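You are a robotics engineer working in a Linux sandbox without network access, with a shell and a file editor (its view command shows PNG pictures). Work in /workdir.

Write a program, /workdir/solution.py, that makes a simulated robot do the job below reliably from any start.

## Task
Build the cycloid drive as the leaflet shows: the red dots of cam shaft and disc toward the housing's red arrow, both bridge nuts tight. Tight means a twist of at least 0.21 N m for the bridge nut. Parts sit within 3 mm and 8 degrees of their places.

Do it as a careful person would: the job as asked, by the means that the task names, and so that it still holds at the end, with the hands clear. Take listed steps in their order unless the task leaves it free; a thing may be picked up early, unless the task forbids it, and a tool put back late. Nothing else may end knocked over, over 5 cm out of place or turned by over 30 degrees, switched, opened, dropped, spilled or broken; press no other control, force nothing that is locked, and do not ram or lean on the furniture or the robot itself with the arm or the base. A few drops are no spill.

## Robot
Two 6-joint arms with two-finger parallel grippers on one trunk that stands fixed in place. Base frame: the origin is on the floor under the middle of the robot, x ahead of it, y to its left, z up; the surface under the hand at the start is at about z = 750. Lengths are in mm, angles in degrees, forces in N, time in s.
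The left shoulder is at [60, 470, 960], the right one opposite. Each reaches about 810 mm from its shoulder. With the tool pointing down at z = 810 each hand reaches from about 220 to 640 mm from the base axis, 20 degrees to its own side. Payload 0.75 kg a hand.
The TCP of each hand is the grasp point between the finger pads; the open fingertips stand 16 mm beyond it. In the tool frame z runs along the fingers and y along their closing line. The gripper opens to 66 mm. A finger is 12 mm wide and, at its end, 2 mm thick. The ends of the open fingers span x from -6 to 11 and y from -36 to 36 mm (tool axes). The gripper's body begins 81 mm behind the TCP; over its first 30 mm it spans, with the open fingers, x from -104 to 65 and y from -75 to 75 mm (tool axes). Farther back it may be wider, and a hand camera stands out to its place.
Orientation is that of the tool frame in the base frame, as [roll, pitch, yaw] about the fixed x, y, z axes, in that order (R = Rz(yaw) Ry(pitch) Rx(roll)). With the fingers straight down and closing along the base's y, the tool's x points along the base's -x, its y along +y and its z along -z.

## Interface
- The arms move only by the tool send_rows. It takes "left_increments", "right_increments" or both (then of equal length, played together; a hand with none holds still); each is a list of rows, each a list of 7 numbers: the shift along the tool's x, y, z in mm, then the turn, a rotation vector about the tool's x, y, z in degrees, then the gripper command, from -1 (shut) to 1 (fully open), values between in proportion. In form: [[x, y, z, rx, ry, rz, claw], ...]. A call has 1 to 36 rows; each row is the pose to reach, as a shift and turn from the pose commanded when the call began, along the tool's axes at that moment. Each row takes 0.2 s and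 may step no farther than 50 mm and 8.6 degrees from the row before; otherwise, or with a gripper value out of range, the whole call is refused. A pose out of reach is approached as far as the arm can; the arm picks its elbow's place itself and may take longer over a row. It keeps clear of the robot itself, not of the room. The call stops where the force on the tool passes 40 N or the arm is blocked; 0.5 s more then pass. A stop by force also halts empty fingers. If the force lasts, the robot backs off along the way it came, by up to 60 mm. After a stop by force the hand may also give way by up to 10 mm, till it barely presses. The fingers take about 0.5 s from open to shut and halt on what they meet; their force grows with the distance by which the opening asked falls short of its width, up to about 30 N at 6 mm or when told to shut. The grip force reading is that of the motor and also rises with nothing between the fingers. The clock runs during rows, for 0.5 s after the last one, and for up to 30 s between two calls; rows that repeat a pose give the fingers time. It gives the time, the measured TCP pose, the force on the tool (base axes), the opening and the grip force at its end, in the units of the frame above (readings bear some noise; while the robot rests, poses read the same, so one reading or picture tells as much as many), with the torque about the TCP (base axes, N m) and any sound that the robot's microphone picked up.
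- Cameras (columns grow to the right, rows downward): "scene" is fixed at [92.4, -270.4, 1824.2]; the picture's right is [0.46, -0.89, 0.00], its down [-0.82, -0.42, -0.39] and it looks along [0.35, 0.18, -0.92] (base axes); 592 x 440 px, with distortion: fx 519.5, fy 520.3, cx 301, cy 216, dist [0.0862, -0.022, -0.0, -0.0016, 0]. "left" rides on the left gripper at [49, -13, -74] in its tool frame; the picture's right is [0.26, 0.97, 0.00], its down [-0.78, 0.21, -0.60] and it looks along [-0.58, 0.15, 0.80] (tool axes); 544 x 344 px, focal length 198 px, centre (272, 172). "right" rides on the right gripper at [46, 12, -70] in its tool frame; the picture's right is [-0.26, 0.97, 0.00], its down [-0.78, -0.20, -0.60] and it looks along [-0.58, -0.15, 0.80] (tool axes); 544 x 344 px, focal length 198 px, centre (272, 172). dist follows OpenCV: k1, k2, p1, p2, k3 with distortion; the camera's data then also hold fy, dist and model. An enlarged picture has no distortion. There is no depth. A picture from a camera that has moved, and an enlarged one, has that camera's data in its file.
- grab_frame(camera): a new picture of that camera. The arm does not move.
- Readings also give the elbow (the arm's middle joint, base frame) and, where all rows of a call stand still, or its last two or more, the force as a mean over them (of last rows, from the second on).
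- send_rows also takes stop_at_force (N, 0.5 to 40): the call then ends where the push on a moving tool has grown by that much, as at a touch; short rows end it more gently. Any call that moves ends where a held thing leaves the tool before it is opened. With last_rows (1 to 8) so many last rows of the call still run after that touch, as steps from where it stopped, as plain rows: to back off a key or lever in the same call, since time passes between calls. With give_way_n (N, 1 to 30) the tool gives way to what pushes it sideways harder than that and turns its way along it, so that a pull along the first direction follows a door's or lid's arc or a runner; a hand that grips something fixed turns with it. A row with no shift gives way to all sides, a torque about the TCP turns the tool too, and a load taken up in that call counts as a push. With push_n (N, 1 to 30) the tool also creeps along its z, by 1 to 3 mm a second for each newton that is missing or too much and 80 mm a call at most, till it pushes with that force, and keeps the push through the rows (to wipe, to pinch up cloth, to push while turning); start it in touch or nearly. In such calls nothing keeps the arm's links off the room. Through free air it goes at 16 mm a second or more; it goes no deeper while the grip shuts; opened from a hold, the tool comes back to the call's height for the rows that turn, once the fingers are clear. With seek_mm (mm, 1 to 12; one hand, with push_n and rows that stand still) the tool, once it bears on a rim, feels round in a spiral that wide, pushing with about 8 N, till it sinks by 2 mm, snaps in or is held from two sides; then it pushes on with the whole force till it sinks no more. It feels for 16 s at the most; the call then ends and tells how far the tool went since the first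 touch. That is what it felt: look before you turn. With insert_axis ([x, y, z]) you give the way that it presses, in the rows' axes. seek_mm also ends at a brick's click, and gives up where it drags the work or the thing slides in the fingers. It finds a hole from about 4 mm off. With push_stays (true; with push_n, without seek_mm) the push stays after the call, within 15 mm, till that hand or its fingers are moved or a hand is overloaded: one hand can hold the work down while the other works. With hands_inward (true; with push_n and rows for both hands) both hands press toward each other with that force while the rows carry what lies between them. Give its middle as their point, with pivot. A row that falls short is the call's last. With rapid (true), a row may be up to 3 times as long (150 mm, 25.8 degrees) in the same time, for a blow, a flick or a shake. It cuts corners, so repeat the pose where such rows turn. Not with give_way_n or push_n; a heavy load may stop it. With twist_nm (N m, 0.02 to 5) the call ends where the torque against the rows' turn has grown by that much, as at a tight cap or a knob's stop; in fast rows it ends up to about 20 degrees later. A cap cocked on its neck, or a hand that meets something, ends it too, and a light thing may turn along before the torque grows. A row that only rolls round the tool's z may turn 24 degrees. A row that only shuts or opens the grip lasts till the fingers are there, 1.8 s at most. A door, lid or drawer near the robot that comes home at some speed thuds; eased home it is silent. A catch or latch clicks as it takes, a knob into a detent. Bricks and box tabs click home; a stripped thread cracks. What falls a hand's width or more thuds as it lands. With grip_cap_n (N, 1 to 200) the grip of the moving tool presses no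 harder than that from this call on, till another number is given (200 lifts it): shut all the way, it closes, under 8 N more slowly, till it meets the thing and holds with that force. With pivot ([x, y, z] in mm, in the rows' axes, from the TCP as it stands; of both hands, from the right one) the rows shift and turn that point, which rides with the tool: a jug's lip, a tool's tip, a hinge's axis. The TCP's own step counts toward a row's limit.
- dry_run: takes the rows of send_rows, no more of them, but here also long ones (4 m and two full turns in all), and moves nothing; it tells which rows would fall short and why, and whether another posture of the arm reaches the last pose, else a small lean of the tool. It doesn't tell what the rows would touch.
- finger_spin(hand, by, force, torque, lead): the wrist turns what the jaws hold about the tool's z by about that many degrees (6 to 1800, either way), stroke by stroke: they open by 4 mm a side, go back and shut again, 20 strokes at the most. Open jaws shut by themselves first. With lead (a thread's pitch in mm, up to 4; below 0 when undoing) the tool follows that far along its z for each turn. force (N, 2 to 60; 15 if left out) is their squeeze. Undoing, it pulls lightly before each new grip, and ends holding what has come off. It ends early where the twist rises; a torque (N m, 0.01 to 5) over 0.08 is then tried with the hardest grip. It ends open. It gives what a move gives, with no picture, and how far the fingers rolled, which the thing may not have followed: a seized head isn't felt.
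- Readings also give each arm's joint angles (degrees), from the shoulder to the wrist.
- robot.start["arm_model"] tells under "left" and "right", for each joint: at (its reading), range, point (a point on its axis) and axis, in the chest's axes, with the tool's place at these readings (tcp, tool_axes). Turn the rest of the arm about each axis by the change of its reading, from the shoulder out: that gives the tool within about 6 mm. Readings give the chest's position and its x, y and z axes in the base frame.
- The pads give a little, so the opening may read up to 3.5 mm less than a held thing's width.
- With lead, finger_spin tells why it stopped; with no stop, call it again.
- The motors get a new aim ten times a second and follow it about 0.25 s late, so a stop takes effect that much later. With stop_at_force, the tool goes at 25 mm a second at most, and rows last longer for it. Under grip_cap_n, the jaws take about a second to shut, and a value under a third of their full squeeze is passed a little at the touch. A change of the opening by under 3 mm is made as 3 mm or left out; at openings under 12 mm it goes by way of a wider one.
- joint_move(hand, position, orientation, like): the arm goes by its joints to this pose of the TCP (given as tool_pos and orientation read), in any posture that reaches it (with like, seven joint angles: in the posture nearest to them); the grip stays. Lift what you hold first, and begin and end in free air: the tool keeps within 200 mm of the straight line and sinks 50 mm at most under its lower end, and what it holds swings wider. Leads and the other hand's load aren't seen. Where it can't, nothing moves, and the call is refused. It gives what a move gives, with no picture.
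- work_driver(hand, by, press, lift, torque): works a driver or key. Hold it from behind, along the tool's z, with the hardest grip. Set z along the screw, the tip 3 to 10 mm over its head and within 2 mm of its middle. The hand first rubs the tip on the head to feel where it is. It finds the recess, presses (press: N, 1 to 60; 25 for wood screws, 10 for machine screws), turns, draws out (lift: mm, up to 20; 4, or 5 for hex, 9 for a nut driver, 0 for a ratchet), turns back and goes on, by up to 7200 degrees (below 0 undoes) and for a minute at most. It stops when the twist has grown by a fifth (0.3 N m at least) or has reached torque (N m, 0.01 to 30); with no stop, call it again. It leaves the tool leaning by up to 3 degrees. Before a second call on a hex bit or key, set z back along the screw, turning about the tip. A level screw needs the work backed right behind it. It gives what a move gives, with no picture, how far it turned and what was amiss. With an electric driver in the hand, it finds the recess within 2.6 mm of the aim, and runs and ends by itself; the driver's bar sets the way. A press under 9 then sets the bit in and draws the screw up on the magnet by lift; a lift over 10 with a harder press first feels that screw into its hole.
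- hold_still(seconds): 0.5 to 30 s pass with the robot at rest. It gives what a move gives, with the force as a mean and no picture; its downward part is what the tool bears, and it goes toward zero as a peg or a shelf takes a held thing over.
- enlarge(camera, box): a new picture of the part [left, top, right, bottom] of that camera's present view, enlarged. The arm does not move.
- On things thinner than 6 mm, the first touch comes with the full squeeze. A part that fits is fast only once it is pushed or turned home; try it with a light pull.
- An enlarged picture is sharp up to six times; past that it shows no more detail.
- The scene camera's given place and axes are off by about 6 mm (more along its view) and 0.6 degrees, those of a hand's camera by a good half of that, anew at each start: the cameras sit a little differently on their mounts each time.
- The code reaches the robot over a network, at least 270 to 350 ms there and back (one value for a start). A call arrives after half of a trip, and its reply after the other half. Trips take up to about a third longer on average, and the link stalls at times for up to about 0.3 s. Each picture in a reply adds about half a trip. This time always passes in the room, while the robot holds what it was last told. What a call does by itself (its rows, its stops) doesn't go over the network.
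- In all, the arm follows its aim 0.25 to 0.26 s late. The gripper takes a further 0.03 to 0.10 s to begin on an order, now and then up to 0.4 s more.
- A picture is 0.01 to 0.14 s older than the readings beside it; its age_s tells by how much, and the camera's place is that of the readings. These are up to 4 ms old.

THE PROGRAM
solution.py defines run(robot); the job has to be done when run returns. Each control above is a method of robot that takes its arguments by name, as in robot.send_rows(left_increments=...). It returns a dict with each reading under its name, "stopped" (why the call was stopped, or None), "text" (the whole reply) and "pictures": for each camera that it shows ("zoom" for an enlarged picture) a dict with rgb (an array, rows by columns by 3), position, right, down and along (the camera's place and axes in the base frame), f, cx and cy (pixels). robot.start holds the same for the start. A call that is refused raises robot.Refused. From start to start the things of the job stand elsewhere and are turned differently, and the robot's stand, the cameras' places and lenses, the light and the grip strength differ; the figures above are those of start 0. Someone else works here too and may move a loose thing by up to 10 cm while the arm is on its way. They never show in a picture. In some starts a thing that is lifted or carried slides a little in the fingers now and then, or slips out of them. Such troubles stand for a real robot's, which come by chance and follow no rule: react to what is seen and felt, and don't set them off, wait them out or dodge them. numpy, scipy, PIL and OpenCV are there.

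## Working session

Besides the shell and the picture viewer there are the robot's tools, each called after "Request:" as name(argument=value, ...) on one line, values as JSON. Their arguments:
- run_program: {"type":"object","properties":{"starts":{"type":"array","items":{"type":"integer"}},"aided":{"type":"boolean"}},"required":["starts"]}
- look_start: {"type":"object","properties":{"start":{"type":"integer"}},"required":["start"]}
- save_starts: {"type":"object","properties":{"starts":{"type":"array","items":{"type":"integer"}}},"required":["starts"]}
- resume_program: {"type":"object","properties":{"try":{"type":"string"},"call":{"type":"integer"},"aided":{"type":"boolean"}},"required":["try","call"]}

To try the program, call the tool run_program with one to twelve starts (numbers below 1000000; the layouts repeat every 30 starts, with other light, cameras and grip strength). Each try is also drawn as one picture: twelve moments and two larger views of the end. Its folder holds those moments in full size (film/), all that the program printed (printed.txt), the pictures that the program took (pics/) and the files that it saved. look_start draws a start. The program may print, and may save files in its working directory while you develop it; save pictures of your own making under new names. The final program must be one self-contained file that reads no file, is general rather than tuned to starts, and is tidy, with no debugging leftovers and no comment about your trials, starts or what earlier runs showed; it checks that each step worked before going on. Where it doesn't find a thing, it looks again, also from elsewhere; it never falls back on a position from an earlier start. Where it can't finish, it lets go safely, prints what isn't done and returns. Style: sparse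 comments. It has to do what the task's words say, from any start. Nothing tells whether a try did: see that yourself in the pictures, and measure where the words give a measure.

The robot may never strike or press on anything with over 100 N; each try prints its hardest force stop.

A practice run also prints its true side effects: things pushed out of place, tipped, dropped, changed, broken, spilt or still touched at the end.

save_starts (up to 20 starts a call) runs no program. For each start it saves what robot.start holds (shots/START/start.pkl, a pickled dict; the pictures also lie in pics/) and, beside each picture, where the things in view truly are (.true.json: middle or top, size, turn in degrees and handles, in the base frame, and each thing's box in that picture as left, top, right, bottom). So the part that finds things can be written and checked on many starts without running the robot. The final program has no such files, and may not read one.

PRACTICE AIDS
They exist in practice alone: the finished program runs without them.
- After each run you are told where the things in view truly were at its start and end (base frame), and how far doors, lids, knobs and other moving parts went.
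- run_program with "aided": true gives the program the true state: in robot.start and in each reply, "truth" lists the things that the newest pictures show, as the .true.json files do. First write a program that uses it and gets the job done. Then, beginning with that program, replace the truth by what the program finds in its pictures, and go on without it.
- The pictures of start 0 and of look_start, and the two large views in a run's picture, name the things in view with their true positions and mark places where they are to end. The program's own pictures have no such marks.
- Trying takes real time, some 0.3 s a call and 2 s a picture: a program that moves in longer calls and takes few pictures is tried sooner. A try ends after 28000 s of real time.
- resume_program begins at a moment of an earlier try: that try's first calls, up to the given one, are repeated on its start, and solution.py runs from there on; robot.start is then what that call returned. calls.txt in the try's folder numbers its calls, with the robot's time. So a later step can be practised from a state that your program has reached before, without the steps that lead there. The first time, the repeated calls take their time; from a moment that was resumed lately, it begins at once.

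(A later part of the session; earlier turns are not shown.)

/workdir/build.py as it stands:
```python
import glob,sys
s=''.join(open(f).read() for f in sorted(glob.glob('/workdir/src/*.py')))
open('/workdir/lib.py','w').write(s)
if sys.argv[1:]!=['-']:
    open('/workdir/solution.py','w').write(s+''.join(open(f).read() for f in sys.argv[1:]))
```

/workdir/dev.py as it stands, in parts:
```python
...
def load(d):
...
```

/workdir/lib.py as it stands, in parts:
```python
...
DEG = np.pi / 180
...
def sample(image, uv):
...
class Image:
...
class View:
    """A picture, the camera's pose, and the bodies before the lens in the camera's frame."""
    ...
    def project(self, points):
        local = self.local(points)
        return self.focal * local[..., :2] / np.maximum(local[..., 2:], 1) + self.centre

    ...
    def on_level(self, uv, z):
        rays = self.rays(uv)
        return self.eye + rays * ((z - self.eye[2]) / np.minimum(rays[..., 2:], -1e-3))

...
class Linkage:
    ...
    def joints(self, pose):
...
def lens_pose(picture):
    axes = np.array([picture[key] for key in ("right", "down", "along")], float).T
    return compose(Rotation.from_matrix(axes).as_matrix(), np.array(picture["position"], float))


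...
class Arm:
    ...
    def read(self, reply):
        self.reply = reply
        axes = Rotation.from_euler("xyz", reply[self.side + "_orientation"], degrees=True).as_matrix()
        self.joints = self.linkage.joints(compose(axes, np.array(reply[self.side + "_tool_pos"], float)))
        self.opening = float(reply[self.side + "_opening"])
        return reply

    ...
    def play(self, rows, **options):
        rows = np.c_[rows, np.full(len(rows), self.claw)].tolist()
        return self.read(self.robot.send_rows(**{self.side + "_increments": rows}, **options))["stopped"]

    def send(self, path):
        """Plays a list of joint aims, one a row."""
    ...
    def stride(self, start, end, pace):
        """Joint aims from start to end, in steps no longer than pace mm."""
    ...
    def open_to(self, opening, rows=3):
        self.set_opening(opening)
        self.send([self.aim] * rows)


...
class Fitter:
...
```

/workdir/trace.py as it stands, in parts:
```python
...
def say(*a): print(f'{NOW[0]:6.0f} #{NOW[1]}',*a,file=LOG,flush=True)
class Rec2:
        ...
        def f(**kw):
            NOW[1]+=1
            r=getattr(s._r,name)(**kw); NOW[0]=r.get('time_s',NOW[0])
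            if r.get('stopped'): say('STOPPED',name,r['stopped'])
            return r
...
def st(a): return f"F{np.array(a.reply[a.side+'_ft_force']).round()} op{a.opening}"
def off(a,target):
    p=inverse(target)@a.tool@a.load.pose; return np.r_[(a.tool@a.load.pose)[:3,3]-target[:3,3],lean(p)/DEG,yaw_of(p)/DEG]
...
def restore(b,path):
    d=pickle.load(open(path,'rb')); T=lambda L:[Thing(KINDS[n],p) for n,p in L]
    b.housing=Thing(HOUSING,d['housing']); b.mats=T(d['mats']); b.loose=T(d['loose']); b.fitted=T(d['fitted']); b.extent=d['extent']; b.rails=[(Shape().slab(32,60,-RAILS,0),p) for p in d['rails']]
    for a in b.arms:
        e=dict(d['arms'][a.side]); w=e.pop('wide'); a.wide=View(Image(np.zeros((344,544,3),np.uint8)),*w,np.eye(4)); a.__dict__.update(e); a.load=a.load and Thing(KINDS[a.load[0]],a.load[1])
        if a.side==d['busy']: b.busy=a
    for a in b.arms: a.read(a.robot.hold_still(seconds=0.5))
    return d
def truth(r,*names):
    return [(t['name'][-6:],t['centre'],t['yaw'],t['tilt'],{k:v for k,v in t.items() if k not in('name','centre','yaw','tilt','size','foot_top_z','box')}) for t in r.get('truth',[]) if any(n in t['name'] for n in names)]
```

Request:
resume_program(try="018_start18", call=613, aided=true)

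```text
start 18: the program ran to its end; ended at 1509 s after 73 calls; force stops 0; side effects: none; picture: runs/020_start18/film.png
truly, at the start (base frame, mm): drive housing middle [408.0, -87.0, 786.0], turned 15.0 degrees; ring pin middle [320.0, 309.0, 771.0], turned -179.0 degrees; ring pin middle [483.0, 165.0, 771.0], turned 117.0 degrees; ring pin middle [431.0, 254.0, 771.0], turned 119.0 degrees; ring pin middle [408.0, 168.0, 771.0], turned -140.0 degrees; ring pin middle [442.0, 323.0, 763.0], turned -66.0 degrees; ring pin middle [310.0, 240.0, 771.0], turned 149.0 degrees; ring pin middle [353.0, 305.0, 771.0], turned -106.0 degrees; ring pin middle [429.0, 289.0, 771.0], turned 43.0 degrees; ring pin middle [273.0, 236.0, 763.0], turned 127.0 degrees; cam shaft middle [324.0, 73.0, 786.0], turned -149.0 degrees; bronze bush middle [387.0, 124.0, 768.0], turned -74.0 degrees; lobed disc middle [300.0, -320.0, 768.0], turned 103.0 degrees; output flange middle [371.0, -453.0, 779.0], turned 35.0 degrees; bridge plate middle [457.0, -362.0, 770.0], turned -85.0 degrees; bridge nut middle [481.0, 294.0, 765.0], turned 82.0 degrees
truly, at the end (base frame, mm): drive housing middle [408.0, -87.0, 786.0], turned 15.0 degrees; ring pin middle [420.0, -130.0, 781.0], turned 140.0 degrees; ring pin middle [382.0, -50.0, 781.0], turned 86.0 degrees; ring pin middle [364.0, -75.0, 781.0], turned 88.0 degrees; ring pin middle [412.0, -42.0, 781.0], turned 175.0 degrees; ring pin middle [445.0, -113.0, 781.0], turned -149.0 degrees; ring pin middle [440.0, -55.0, 781.0], turned 29.0 degrees; ring pin middle [390.0, -128.0, 781.0], turned 94.0 degrees; cam shaft middle [408.0, -90.0, 796.0], turned 3.0 degrees; lobed disc middle [408.0, -90.0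, 786.0], turned 15.0 degrees; output flange middle [408.0, -87.0, 799.0], turned 106.0 degrees; bridge plate middle [407.0, -87.0, 807.0], turned -165.0 degrees; bridge nut middle [342.0, -105.0, 823.0], turned 33.0 degrees; bridge nut middle [499.0, 228.0, 765.0], turned -87.0 degrees; kitting board middle [388.0, -368.0, 757.0], turned -85.0 degrees; table scale tare button middle [494.0, 570.0, 769.0], slid to -0.0 (shut 0.0, open 2.0)
truly, parts that move: table scale tare button slides from 0 (shut) to 2 (open) mm: -0 at the start, -0 to -0 on the way, -0 at the end
```

```bash
cd /workdir && grep -v 'steer\|study' runs/020_start18/trace.txt | cut -c1-430
```

```text
  1239 #13   see grip bridge nut k4 sc 0.85 sh 1.00 d [-0.18  0.35  0.06  0.16 -0.5   0.  ]
  1246 #17   grip left bridge nut [487. 297. 766.] lean 0 tilt 0 [ 0.3  -0.38 -0.17 -0.32 -0.23  0.08] F[-2.  2.  4.] op29.6
  1251 #19   see inspect bridge nut k5 sc 0.82 sh 0.86 d [-1.51  0.04  0.66  0.87 -0.49  0.02]
  1251 #19   inspect [-1.53  0.15 16.13] [ 0.02  0.01 -1.  ]
  1262 #25   set_down [330.  10. 750.] 0
  1291 #36   see grip bridge nut k10 sc 0.86 sh 1.00 d [ 1.12  0.12 -0.71  0.05 -0.33  0.  ]
  1298 #40   grip right bridge nut [330.  10. 758.] lean 0 tilt 0 [-0.46 -1.01 -0.28 -0.39 -0.03  0.19] F[-4. -7.  2.] op29.6
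  1304 #42   see inspect bridge nut k11 sc 0.77 sh 0.83 d [-0.8   0.09  0.28 -0.36 -0.74 -0.  ]
  1304 #42   inspect [ 0.99  0.05 15.85] [ 0.01 -0.   -1.  ]
  1304 #43   see sight_housing housing k12 sc 0.77 sh 0.19 d [ 0.79  0.09 -0.09  0.06 -0.02 -0.16]
  1314 #50 hover [-0.49 -0.03  9.01  0.23  0.04] j5 -140 F[-4. -4.  1.] op29.6 T [-0.01, 0.07, 0.0] [([408.0, -87.0, 786.0], 15.0, 0, {}), ([343.0, -105.0, 828.0], -149.0, 1, {})]
  1314 #50 STATE hover
  1316 #52 down [-0.51 -0.21  6.17  0.4   0.03] j5 -139 F[-4. -6.  3.] op29.6 T [-0.16, 0.13, -0.05] [([408.0, -87.0, 786.0], 15.0, 0, {}), ([342.0, -105.0, 826.0], -153.0, 0, {})]
  1322 #53   wiggle F[-2. -3.  8.] op29.2
  1322 #54 wiggled [ 0.04 -0.06  5.85  0.35 -0.38] j5 -139 F[-2. -3.  8.] op29.2 T [-0.22, 0.07, -0.01] [([408.0, -87.0, 786.0], 15.0, 0, {}), ([342.0, -105.0, 826.0], -155.0, 0, {})]
  1325 #56 rolled [ -0.34  -0.89   5.71   0.15 -69.91] j5 -69 F[-5. -4.  4.] op29.2 T [-0.16, 0.21, -0.01] [([408.0, -87.0, 786.0], 15.0, 0, {}), ([342.0, -105.0, 825.0], 135.0, 0, {})]
  1328 #58 rolled [  -1.07   -0.86    5.47    0.52 -139.61] j5 0 F[-4. -5.  5.] op29.2 T [-0.04, 0.13, 0.0] [([408.0, -87.0, 786.0], 15.0, 0, {}), ([342.0, -105.0, 825.0], 66.0, 0, {})]
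  1331 #60 rolled [ -1.17  -0.17   5.15   0.87 150.26] j5 71 F[-3. -2.  6.] op29.2 T [-0.13, 0.21, 0.02] [([408.0, -87.0, 786.0], 15.0, 0, {}), ([342.0, -105.0, 825.0], -4.0, 0, {})]
  1334 #62 rolled [-0.39  0.37  5.    0.81 80.04] j5 141 F[-2. -1.  8.] op29.2 T [0.0, 0.28, 0.01] [([408.0, -87.0, 786.0], 15.0, 0, {}), ([342.0, -105.0, 825.0], -75.0, 0, {})]
  1337 #64 pulled [-0.78  0.61  4.73  0.73 80.04] j5 141 F[  6.   9. -16.] op29.2 T [-0.19, 0.19, -0.01] [([408.0, -87.0, 786.0], 15.0, 0, {}), ([342.0, -105.0, 825.0], -75.0, 0, {})]
  1339 #66 relaxed [-0.57  0.57  4.97  0.71 79.93] j5 141 F[-3. -4. -4.] op29.2 T [0.15, -0.11, -0.01] [([408.0, -87.0, 786.0], 15.0, 0, {}), ([342.0, -105.0, 825.0], -75.0, 0, {})]
  1345 #69 back [   0.65    0.28    6.54    1.17 -140.44] j5 1 F[3. 4. 0.] op42.1 T [-0.22, 0.12, 0.0] [([408.0, -87.0, 786.0], 15.0, 0, {}), ([342.0, -105.0, 825.0], -75.0, 0, {})]
  1345 #69 STATE started
  1423 #70 ['time_s: 1422.8', 'fingers rolled: 396.0', 'strokes: 5']
  1423 #71 spun [ 2.55  0.37 -6.88  1.24 69.71] j5 150 F[ 4.  4. -0.] op65.5 T [-0.18, 0.1, 0.02] [([408.0, -87.0, 786.0], 15.0, 0, {}), ([342.0, -105.0, 824.0], -116.0, 0, {})]
  1508 #72 STOPPED finger_spin the twist at the wrist rose to the torque asked for
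  1508 #72 ['time_s: 1508.1', 'fingers rolled: 210.0', 'strokes: 5', 'stopped: the twist at the wrist rose to the torque asked for']
  1508 #73 spun [   4.12    1.99  -12.22    2.43 -174.68] j5 34 F[ 0. -1. -1.] op65.9 T [0.03, 0.04, -0.02] [([408.0, -87.0, 786.0], 15.0, 0, {}), ([342.0, -105.0, 823.0], 33.0, 0, {})]
```

```bash
cd /workdir && cat > t8.py <<'E'
def run(robot):
    R=Rec2(robot); f=Fitter(R); b=f.bench; restore(b,'/workdir/runs/020_start18/state_started.pkl'); arm=b.busy
    target=pickle.load(open('/workdir/runs/020_start18/target.pkl','rb'))
    J=np.r_[0,0,0,0,0,DEG]
    def show(tag):
        txt=[l for l in arm.reply['text'].split('\n') if not l.startswith(('left','right','chest','time'))]
        r=R.enlarge(camera=arm.side,box=[100,60,480,300]); 
        say(tag,off(arm,target)[:3],'j5',round(arm.joints[5]/DEG,1),'aim',round(arm.aim[5]/DEG,1),st(arm),arm.reply[arm.side+'_grasp_force'],'T',arm.reply[arm.side+'_ft_torque'],[t[1:3] for t in truth(r,'nut','housing') if t[1][2]>780],txt)
    def roll(to,step,**o):
        n=int(abs(to-arm.aim[5]/DEG)/step)+1; d=to-arm.aim[5]/DEG
        why=arm.play(np.outer(np.r_[np.arange(1,n+1)/n,1,1],[0,0,0,0,0,d]),**o); arm.aim=arm.aim+J*d
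        return why
    try:
        arm.aim=arm.aim.copy(); arm.send(arm.stride(arm.aim,arm.aim+np.r_[0,.8*DEG,0,0,0,0],5))
        for k in range(9):
            roll(-150,22); arm.open_to(28); 
            why=roll(150,12,twist_nm=0.1); show('stroke')
            if why: break
            arm.open_to(42)
        arm.read(R.hold_still(seconds=1)); show('held')
        arm.open_to(42); show('opened'); arm.aim=arm.joints.copy(); roll(-50,22); show('back'); arm.open_to(0); show('gripped')
        for k in range(14):
            why=roll(arm.aim[5]/DEG+(1 if k<8 else 3),2); show('step')
        arm.open_to(42); show('opened')
    except Exception:
        say(traceback.format_exc()); print('FAILED',traceback.format_exc()[-200:])
E
python3 build.py trace.py t8.py
```

```text
(no output)
```

Request:
resume_program(try="020_start18", call=682, aided=true)

```text
start 18: the program ran to its end; ended at 1501 s after 75 calls; force stops 0; side effects: none; picture: runs/021_start18/film.png
truly, at the start (base frame, mm): drive housing middle [408.0, -87.0, 786.0], turned 15.0 degrees; ring pin middle [320.0, 309.0, 771.0], turned -179.0 degrees; ring pin middle [483.0, 165.0, 771.0], turned 117.0 degrees; ring pin middle [431.0, 254.0, 771.0], turned 119.0 degrees; ring pin middle [408.0, 168.0, 771.0], turned -140.0 degrees; ring pin middle [442.0, 323.0, 763.0], turned -66.0 degrees; ring pin middle [310.0, 240.0, 771.0], turned 149.0 degrees; ring pin middle [353.0, 305.0, 771.0], turned -106.0 degrees; ring pin middle [429.0, 289.0, 771.0], turned 43.0 degrees; ring pin middle [273.0, 236.0, 763.0], turned 127.0 degrees; cam shaft middle [324.0, 73.0, 786.0], turned -149.0 degrees; bronze bush middle [387.0, 124.0, 768.0], turned -74.0 degrees; lobed disc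 middle [300.0, -320.0, 768.0], turned 103.0 degrees; output flange middle [371.0, -453.0, 779.0], turned 35.0 degrees; bridge plate middle [457.0, -362.0, 770.0], turned -85.0 degrees; bridge nut middle [481.0, 294.0, 765.0], turned 82.0 degrees
truly, at the end (base frame, mm): drive housing middle [408.0, -87.0, 786.0], turned 15.0 degrees; ring pin middle [419.0, -131.0, 781.0], turned 140.0 degrees; ring pin middle [382.0, -51.0, 781.0], turned 86.0 degrees; ring pin middle [364.0, -76.0, 781.0], turned 88.0 degrees; ring pin middle [411.0, -42.0, 781.0], turned 175.0 degrees; ring pin middle [445.0, -113.0, 781.0], turned -149.0 degrees; ring pin middle [439.0, -55.0, 781.0], turned 29.0 degrees; ring pin middle [389.0, -128.0, 781.0], turned 94.0 degrees; lobed disc middle [408.0, -90.0, 786.0], turned 15.0 degrees; output flange middle [408.0, -87.0, 799.0], turned 105.0 degrees; bridge plate middle [408.0, -86.0, 807.0], turned -165.0 degrees; bridge nut middle [342.0, -105.0, 820.0], turned -175.0 degrees; bridge nut middle [499.0, 228.0, 765.0], turned -87.0 degrees; kitting board middle [388.0, -368.0, 757.0], turned -85.0 degrees; table scale tare button middle [494.0, 570.0, 769.0], slid to -0.0 (shut 0.0, open 2.0); kitting board middle [400.0, 190.0, 758.0], turned -90.0 degrees
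truly, parts that move: table scale tare button slides from 0 (shut) to 2 (open) mm: -0 at the start, -0 to -0 on the way, -0 at the end
```

```bash
cd /workdir && grep -v 'steer\|study' runs/021_start18/trace.txt | cut -c1-330
```

```text
  1363 #7 stroke [-0.46  1.53  4.76] j5 149.7 aim 150.0 F[-4. -4. -0.] op30.0 11.8 T [0.11, -0.02, 0.07] [([408.0, -87.0, 786.0], 15.0), ([342.0, -105.0, 824.0], -19.0)] []
  1380 #12 stroke [-0.57  1.64  3.46] j5 149.7 aim 150.0 F[-2. -3.  1.] op30.0 8.7 T [0.08, 0.06, 0.03] [([408.0, -87.0, 786.0], 15.0), ([342.0, -105.0, 823.0], 40.0)] []
  1396 #17 stroke [-0.28  1.7   2.64] j5 149.6 aim 150.0 F[ 0. -1.  0.] op29.6 8.5 T [-0.01, 0.16, -0.01] [([408.0, -87.0, 786.0], 15.0), ([342.0, -105.0, 822.0], 98.0)] []
  1415 #22 stroke [-0.5   1.56  2.02] j5 149.8 aim 150.0 F[-2. -2. -0.] op29.6 8.9 T [0.17, 0.06, 0.0] [([408.0, -87.0, 786.0], 15.0), ([342.0, -105.0, 822.0], 157.0)] []
  1432 #27 stroke [-0.48  1.7   2.04] j5 149.8 aim 150.0 F[-3. -2.  1.] op29.6 9.9 T [0.12, -0.03, 0.04] [([408.0, -87.0, 786.0], 15.0), ([342.0, -105.0, 821.0], -143.0)] []
  1450 #32 stroke [-0.66  1.55  1.07] j5 149.5 aim 150.0 F[-2. -3.  1.] op29.6 6.9 T [0.04, -0.16, 0.08] [([408.0, -87.0, 786.0], 15.0), ([342.0, -105.0, 820.0], -83.0)] []
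  1461 #36 STOPPED send_rows stopped in row 8 (right hand): the torque grew by the amount asked; the commanded pose is now the measured one
  1461 #37 stroke [ 0.24 -2.03  1.57] j5 -73.9 aim 150.0 F[-1. -1. -0.] op29.6 9.9 T [0.07, -0.01, -0.11] [([408.0, -87.0, 786.0], 15.0), ([342.0, -105.0, 820.0], -160.0)] ['stopped in row 8 (right hand): the torque grew by the amount asked; the commanded pose is now the measured one']
  1463 #39 held [ 0.25 -2.03  1.57] j5 -74.1 aim 150.0 F[-2. -2. -0.] op29.6 9.2 T [0.16, -0.05, -0.06] [([408.0, -87.0, 786.0], 15.0), ([342.0, -105.0, 820.0], -160.0)] []
  1465 #41 opened [ 0.36 -2.06  1.55] j5 -74.3 aim 150.0 F[-1. -2.  1.] op41.7 0.1 T [0.1, 0.01, -0.04] [([408.0, -87.0, 786.0], 15.0), ([342.0, -105.0, 820.0], -160.0)] []
  1467 #43 back [-0.4  -2.38  1.55] j5 -50.8 aim -50.0 F[0. 2. 0.] op41.7 0.2 T [-0.22, 0.1, 0.03] [([408.0, -87.0, 786.0], 15.0), ([342.0, -105.0, 820.0], -160.0)] []
  1469 #45 gripped [-0.73 -2.51  1.53] j5 -50.5 aim -50.0 F[-2. -4. -0.] op29.2 33.1 T [0.24, -0.16, 0.07] [([408.0, -87.0, 786.0], 15.0), ([342.0, -105.0, 820.0], -160.0)] []
  1471 #47 step [-0.74 -2.55  1.51] j5 -49.8 aim -49.0 F[-0. -0.  1.] op29.2 33.2 T [-0.09, 0.22, 0.03] [([408.0, -87.0, 786.0], 15.0), ([342.0, -105.0, 820.0], -160.0)] []
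  1473 #49 step [-0.74 -2.51  1.53] j5 -49.3 aim -48.0 F[-3. -3.  1.] op29.2 33.1 T [0.06, -0.22, 0.11] [([408.0, -87.0, 786.0], 15.0), ([342.0, -105.0, 820.0], -160.0)] []
  1475 #51 step [-0.79 -2.42  1.53] j5 -48.4 aim -47.0 F[-2. -3.  0.] op29.2 33.8 T [0.03, -0.22, 0.15] [([408.0, -87.0, 786.0], 15.0), ([342.0, -105.0, 820.0], -160.0)] []
  1477 #53 step [-0.73 -2.32  1.43] j5 -47.1 aim -46.0 F[3. 4. 5.] op29.2 32.6 T [-0.26, 0.13, 0.1] [([408.0, -87.0, 786.0], 15.0), ([342.0, -105.0, 820.0], -161.0)] []
  1479 #55 step [-0.62 -2.42  1.53] j5 -46.5 aim -45.0 F[-3. -4. -0.] op29.2 33.0 T [0.24, -0.15, 0.13] [([408.0, -87.0, 786.0], 15.0), ([342.0, -105.0, 820.0], -161.0)] []
  1481 #57 step [-0.66 -2.52  1.53] j5 -45.8 aim -44.0 F[0. 0. 1.] op29.2 33.6 T [-0.08, -0.04, 0.2] [([408.0, -87.0, 786.0], 15.0), ([342.0, -105.0, 820.0], -162.0)] []
  1483 #59 step [-0.78 -2.48  1.55] j5 -44.8 aim -43.0 F[-3. -3. -1.] op29.2 33.1 T [0.24, -0.14, 0.2] [([408.0, -87.0, 786.0], 15.0), ([342.0, -105.0, 820.0], -163.0)] []
  1485 #61 step [-0.81 -2.53  1.53] j5 -43.7 aim -42.0 F[-2. -3. -1.] op29.2 33.3 T [0.25, -0.11, 0.15] [([408.0, -87.0, 786.0], 15.0), ([342.0, -105.0, 820.0], -163.0)] []
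  1487 #63 step [-0.76 -2.48  1.5 ] j5 -40.8 aim -39.0 F[1. 1. 4.] op29.2 32.6 T [-0.27, 0.16, 0.19] [([408.0, -87.0, 786.0], 15.0), ([342.0, -105.0, 820.0], -165.0)] []
  1489 #65 step [-0.9  -2.25  1.51] j5 -37.8 aim -36.0 F[-0.  0.  1.] op29.2 32.9 T [0.04, 0.19, 0.2] [([408.0, -87.0, 786.0], 15.0), ([342.0, -105.0, 820.0], -167.0)] []
  1491 #67 step [-0.93 -2.17  1.49] j5 -35.1 aim -33.0 F[-2. -3.  0.] op29.2 33.0 T [0.16, -0.09, 0.32] [([408.0, -87.0, 786.0], 15.0), ([342.0, -105.0, 820.0], -169.0)] []
  1493 #69 step [-0.97 -2.    1.43] j5 -32.4 aim -30.0 F[-1. -2. -0.] op29.2 32.5 T [0.23, 0.0, 0.3] [([408.0, -87.0, 786.0], 15.0), ([342.0, -105.0, 820.0], -171.0)] []
  1495 #71 step [-1.13 -2.21  1.51] j5 -29.7 aim -27.0 F[-5. -6.  0.] op29.2 32.9 T [0.25, -0.09, 0.33] [([408.0, -87.0, 786.0], 15.0), ([342.0, -105.0, 820.0], -173.0)] []
  1498 #73 step [-1.06 -2.    1.42] j5 -26.9 aim -24.0 F[2. 2. 3.] op29.2 33.1 T [-0.22, 0.04, 0.39] [([408.0, -87.0, 786.0], 15.0), ([342.0, -105.0, 820.0], -175.0)] []
  1500 #75 opened [-1.25 -2.2   1.51] j5 -24.2 aim -24.0 F[-3. -4. -0.] op42.1 0.1 T [0.2, -0.16, 0.04] [([408.0, -87.0, 786.0], 15.0), ([342.0, -105.0, 820.0], -175.0)] []
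```

```bash
cd /workdir && grep -h 'search\|enter False\|raised\|None' runs/013_start4/trace.txt runs/013_start18/trace.txt | grep -v bridge | cut -c1-160 | head -20; grep -c wiggle runs/013_start*/trace.txt; grep -h 'insert' runs/013_start*/trace.txt | cut -c1-100 | awk '{print $4,$5,$6,$7,$8,$9,$10,$11,$12}' | head -30 | column -c 200; python3 - <<'E'
import cv2,glob
f=sorted(glob.glob('runs/013_start18/pics/*zoom*.png')); print(len(f),f[-3:])
E
grep -n 'measure cam' runs/013_start18/trace.txt; ls runs/013_start18/pics | grep -i '45[5-9]\|^10[0-9]' | head
```

```text
   828 #425   enter False 19.2 [ 2.21  1.78 19.54  0.33 -0.9 ]
   433 #224   insert None F[ 1. -1.  2.] op10.5
   608 #308   enter False 8 [3.98 3.02 7.53 1.03 0.3 ]
   929 #464   grip left bush [395. 126. 768.] lean 0 tilt 21 None F[ 0. -1.  3.] op45.6
   973 #491   search bush [394.98 126.05 767.6 ]
  1191 #600   grip raised Stopped('stopped in row 1 (right hand): the force on the tool passed its limit at 40 N (the readings are from after the stop); the com
  1293 #648   grip raised Stopped('stopped in row 1 (right hand): the force on the tool passed its limit at 40 N (the readings are from after the stop); the com
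  1462 #737   grip raised Stopped('stopped in row 1 (right hand): the force on the tool passed its limit at 40 N (the readings are from after the stop); the com
  1497 #754   grip raised Stopped('stopped in row 1 (right hand): the force on the tool passed its limit at 40 N (the readings are from after the stop); the com
  1593 #804   grip raised Stopped('stopped in row 1 (right hand): the force on the tool passed its limit at 40 N (the readings are from after the stop); the com
runs/013_start18/trace.txt:10
runs/013_start4/trace.txt:7
274 ['runs/013_start18/pics/932_zoom.png', 'runs/013_start18/pics/934_zoom.png', 'runs/013_start18/pics/937_zoom.png']
268:   910 #457   see measure cam shaft k59 sc 0.77 sh 0.89 d [-0.18 -0.46 -0.56 -0.83  0.68  2.59]
101_zoom.json
101_zoom.png
103_zoom.json
103_zoom.png
105_zoom.json
105_zoom.png
107_zoom.json
107_zoom.pngbash: column: command not found
```

View /workdir/runs/013_start18/k059_measure.jpg

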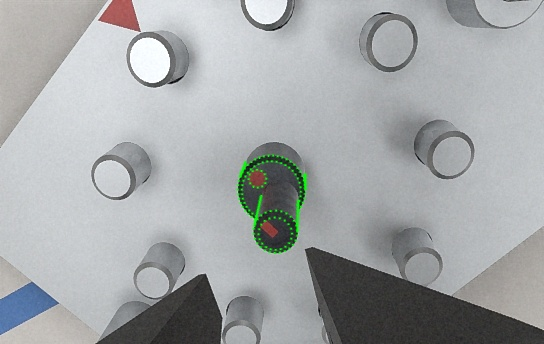

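```bash
cd /workdir && python3 - <<'E'
import cv2,numpy as np,glob
from lib import *
import json
out=[]
for n in (430,431,432,433,436,443):
    try: j=json.load(open(f'runs/013_start18/pics/{n}_zoom.json'))
    except Exception as e: continue
    rgb=cv2.imread(f'runs/013_start18/pics/{n}_zoom.png')[...,::-1].copy()
    P=lens_pose(j); v=View(Image(rgb),j['f'],(j['cx']-.5,j['cy']-.5),P)
    r,g,b=cv2.split(rgb.astype(np.float32)); red=((r>1.6*g+5)&(g<1.35*b+10)).astype(np.uint8)
    k,lab,stt,c=cv2.connectedComponentsWithStats(red); big=[i for i in range(1,k) if stt[i,4]>60]
    print(n,j['f'],[(c[i].round(),stt[i,4]) for i in big])
    for i in big[-1:]:
        u=c[i]; p=v.on_level(u[None],813.6)[0]
        G=p+np.stack(np.meshgrid(np.arange(-8,8,.04),np.arange(-8,8,.04),[0]),-1)[:,:,0]
        out.append(np.clip(sample(rgb,v.project(G))*1.8,0,255).astype(np.uint8))
cv2.imwrite('v/m.png',np.hstack(out)[...,::-1])
E
```

```text
443 978.4 []Traceback (most recent call last):
  File "<stdin>", line 17, in <module>
    return _nx.concatenate(arrs, 1, dtype=dtype, casting=casting)
           ~~~~~~~~~~~~~~~^^^^^^^^^^^^^^^^^^^^^^^^^^^^^^^^^^^^^^^
ValueError: need at least one array to concatenate
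```

View /workdir/v/m.png

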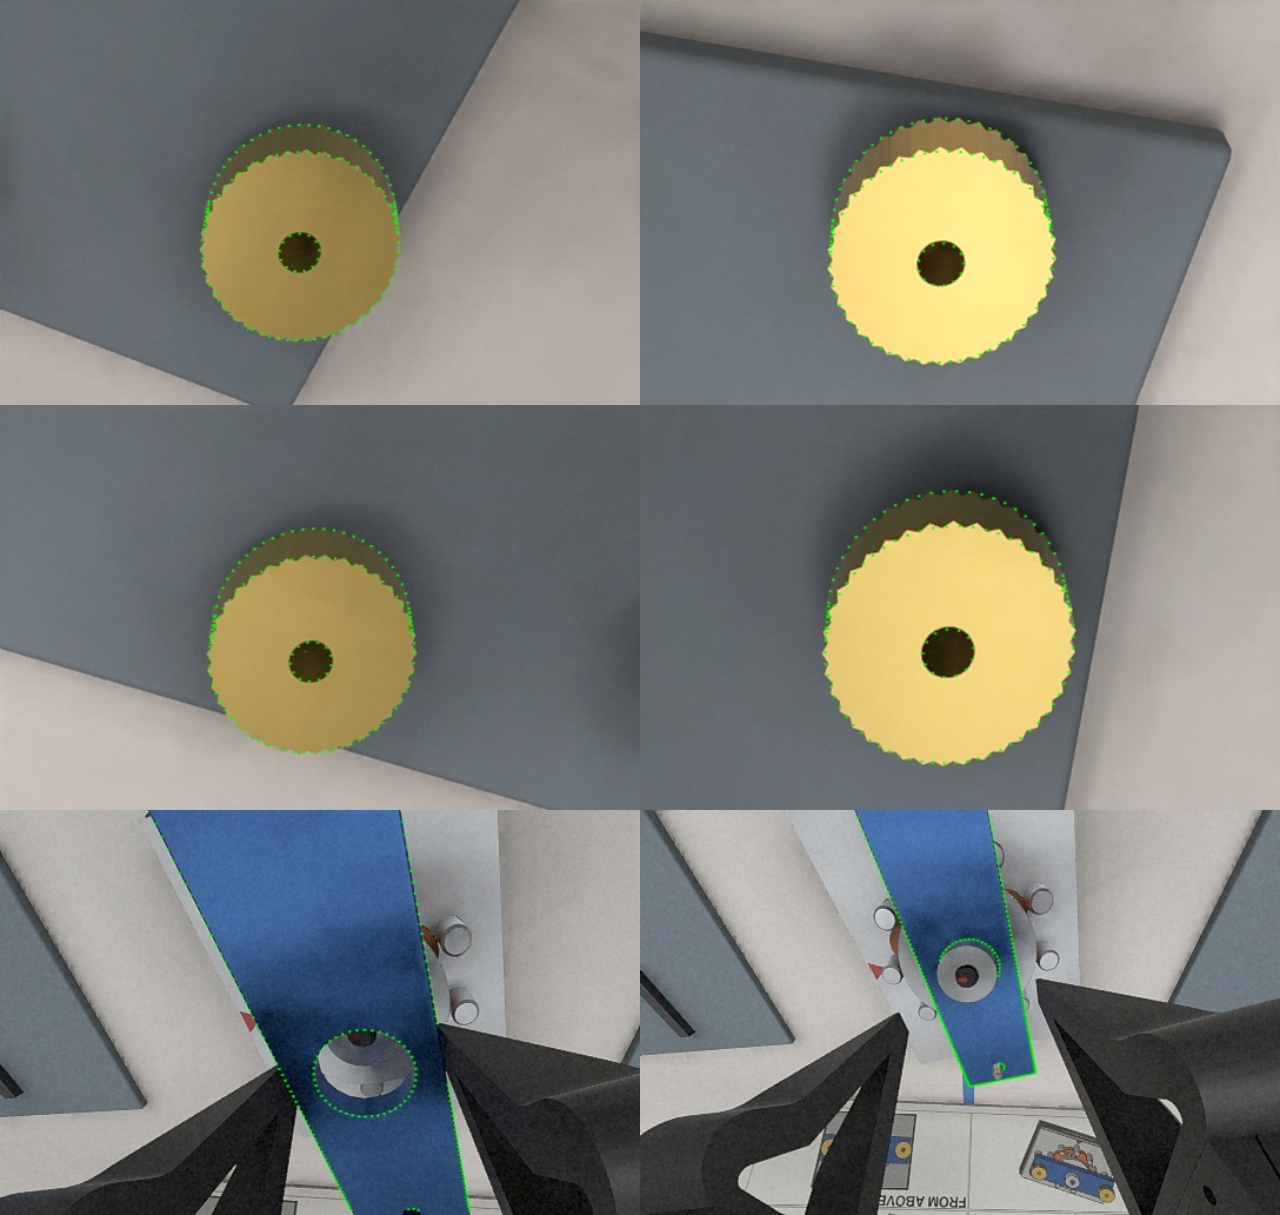

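```bash
cd /workdir && python3 - <<'E'
import cv2,numpy as np,glob
from lib import *
import json
out=[]
for n in range(405,460):
    try: j=json.load(open(f'runs/013_start18/pics/{n}_zoom.json'))
    except Exception as e: continue
    rgb=cv2.imread(f'runs/013_start18/pics/{n}_zoom.png')[...,::-1].copy()
    P=lens_pose(j); v=View(Image(rgb),j['f'],(j['cx']-.5,j['cy']-.5),P)
    r,g,b=cv2.split(rgb.astype(np.float32)); red=((r>1.6*g+5)&(g<1.35*b+10)).astype(np.uint8)
    k,lab,stt,c=cv2.connectedComponentsWithStats(red); big=[i for i in range(1,k) if stt[i,4]>60]
    if len(big)==2 and j['f']>600:
        print(n,j['f'],[(c[i].round(),stt[i,4]) for i in big])
        i=big[-1]; u=c[i]; p=v.on_level(u[None],813.6)[0]
        G=p+np.stack(np.meshgrid(np.arange(-8,8,.04),np.arange(-8,8,.04),[0]),-1)[:,:,0]
        out.append(np.clip(sample(rgb,v.project(G))*2.2,0,255).astype(np.uint8))
cv2.imwrite('v/m2.png',np.hstack(out[:3])[...,::-1])
E
```

```text
Traceback (most recent call last):
  File "<stdin>", line 17, in <module>
ValueError: need at least one array to concatenate
```

View /workdir/v/m2.png

```text
The path /workdir/v/m2.png does not exist. Please provide a valid path.
```

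```bash
cd /workdir && ls runs/013_start18/pics | grep zoom.png | sort -n | awk -F_ '{printf $1" "}' | cut -c1-900; python3 - <<'E'
import cv2,numpy as np
d='runs/013_start18/'
ims=[cv2.imread(d+n) for n in ('k053_study.jpg','k055_grip.jpg')]
cv2.imwrite('v/m2.png',np.hstack([cv2.resize(i[:,130:414],None,fx=2,fy=2,interpolation=cv2.INTER_CUBIC) for i in ims]))
E
```

```text
005 007 011 013 016 020 024 027 029 032 034 038 040 043 046 050 052 055 057 060 062 065 067 070 072 075 077 079 082 084 086 089 091 094 096 098 101 103 105 107 110 112 116 118 120 123 125 127 129 132 134 136 139 141 143 145 148 150 152 154 157 159 161 163 165 168 170 172 176 178 180 187 188 201 204 211 212 226 228 235 236 250 252 259 260 263 264 277 279 286 296 304 305 318 321 327 337 343 344 353 354 363 367 373 383 390 391 401 405 412 422 428 429 440 443 451 460 467 468 477 480 482 485 493 494 506 507 510 513 515 517 519 521 523 525 527 529 531 533 535 537 540 543 546 548 550 557 558 576 577 580 582 584 591 592 605 606 608 610 612 614 616 618 624 625 637 638 640 642 644 646 648 657 660 662 664 666 675 677 679 681 683 685 687 689 692 694 696 698 707 709 711 713 715 725 727 729 731 733 735 737 739 741 743 745 747 749 758 760 763 765 767 769 771 773 775 777 779 781 783 785 787 789 798 800 
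```

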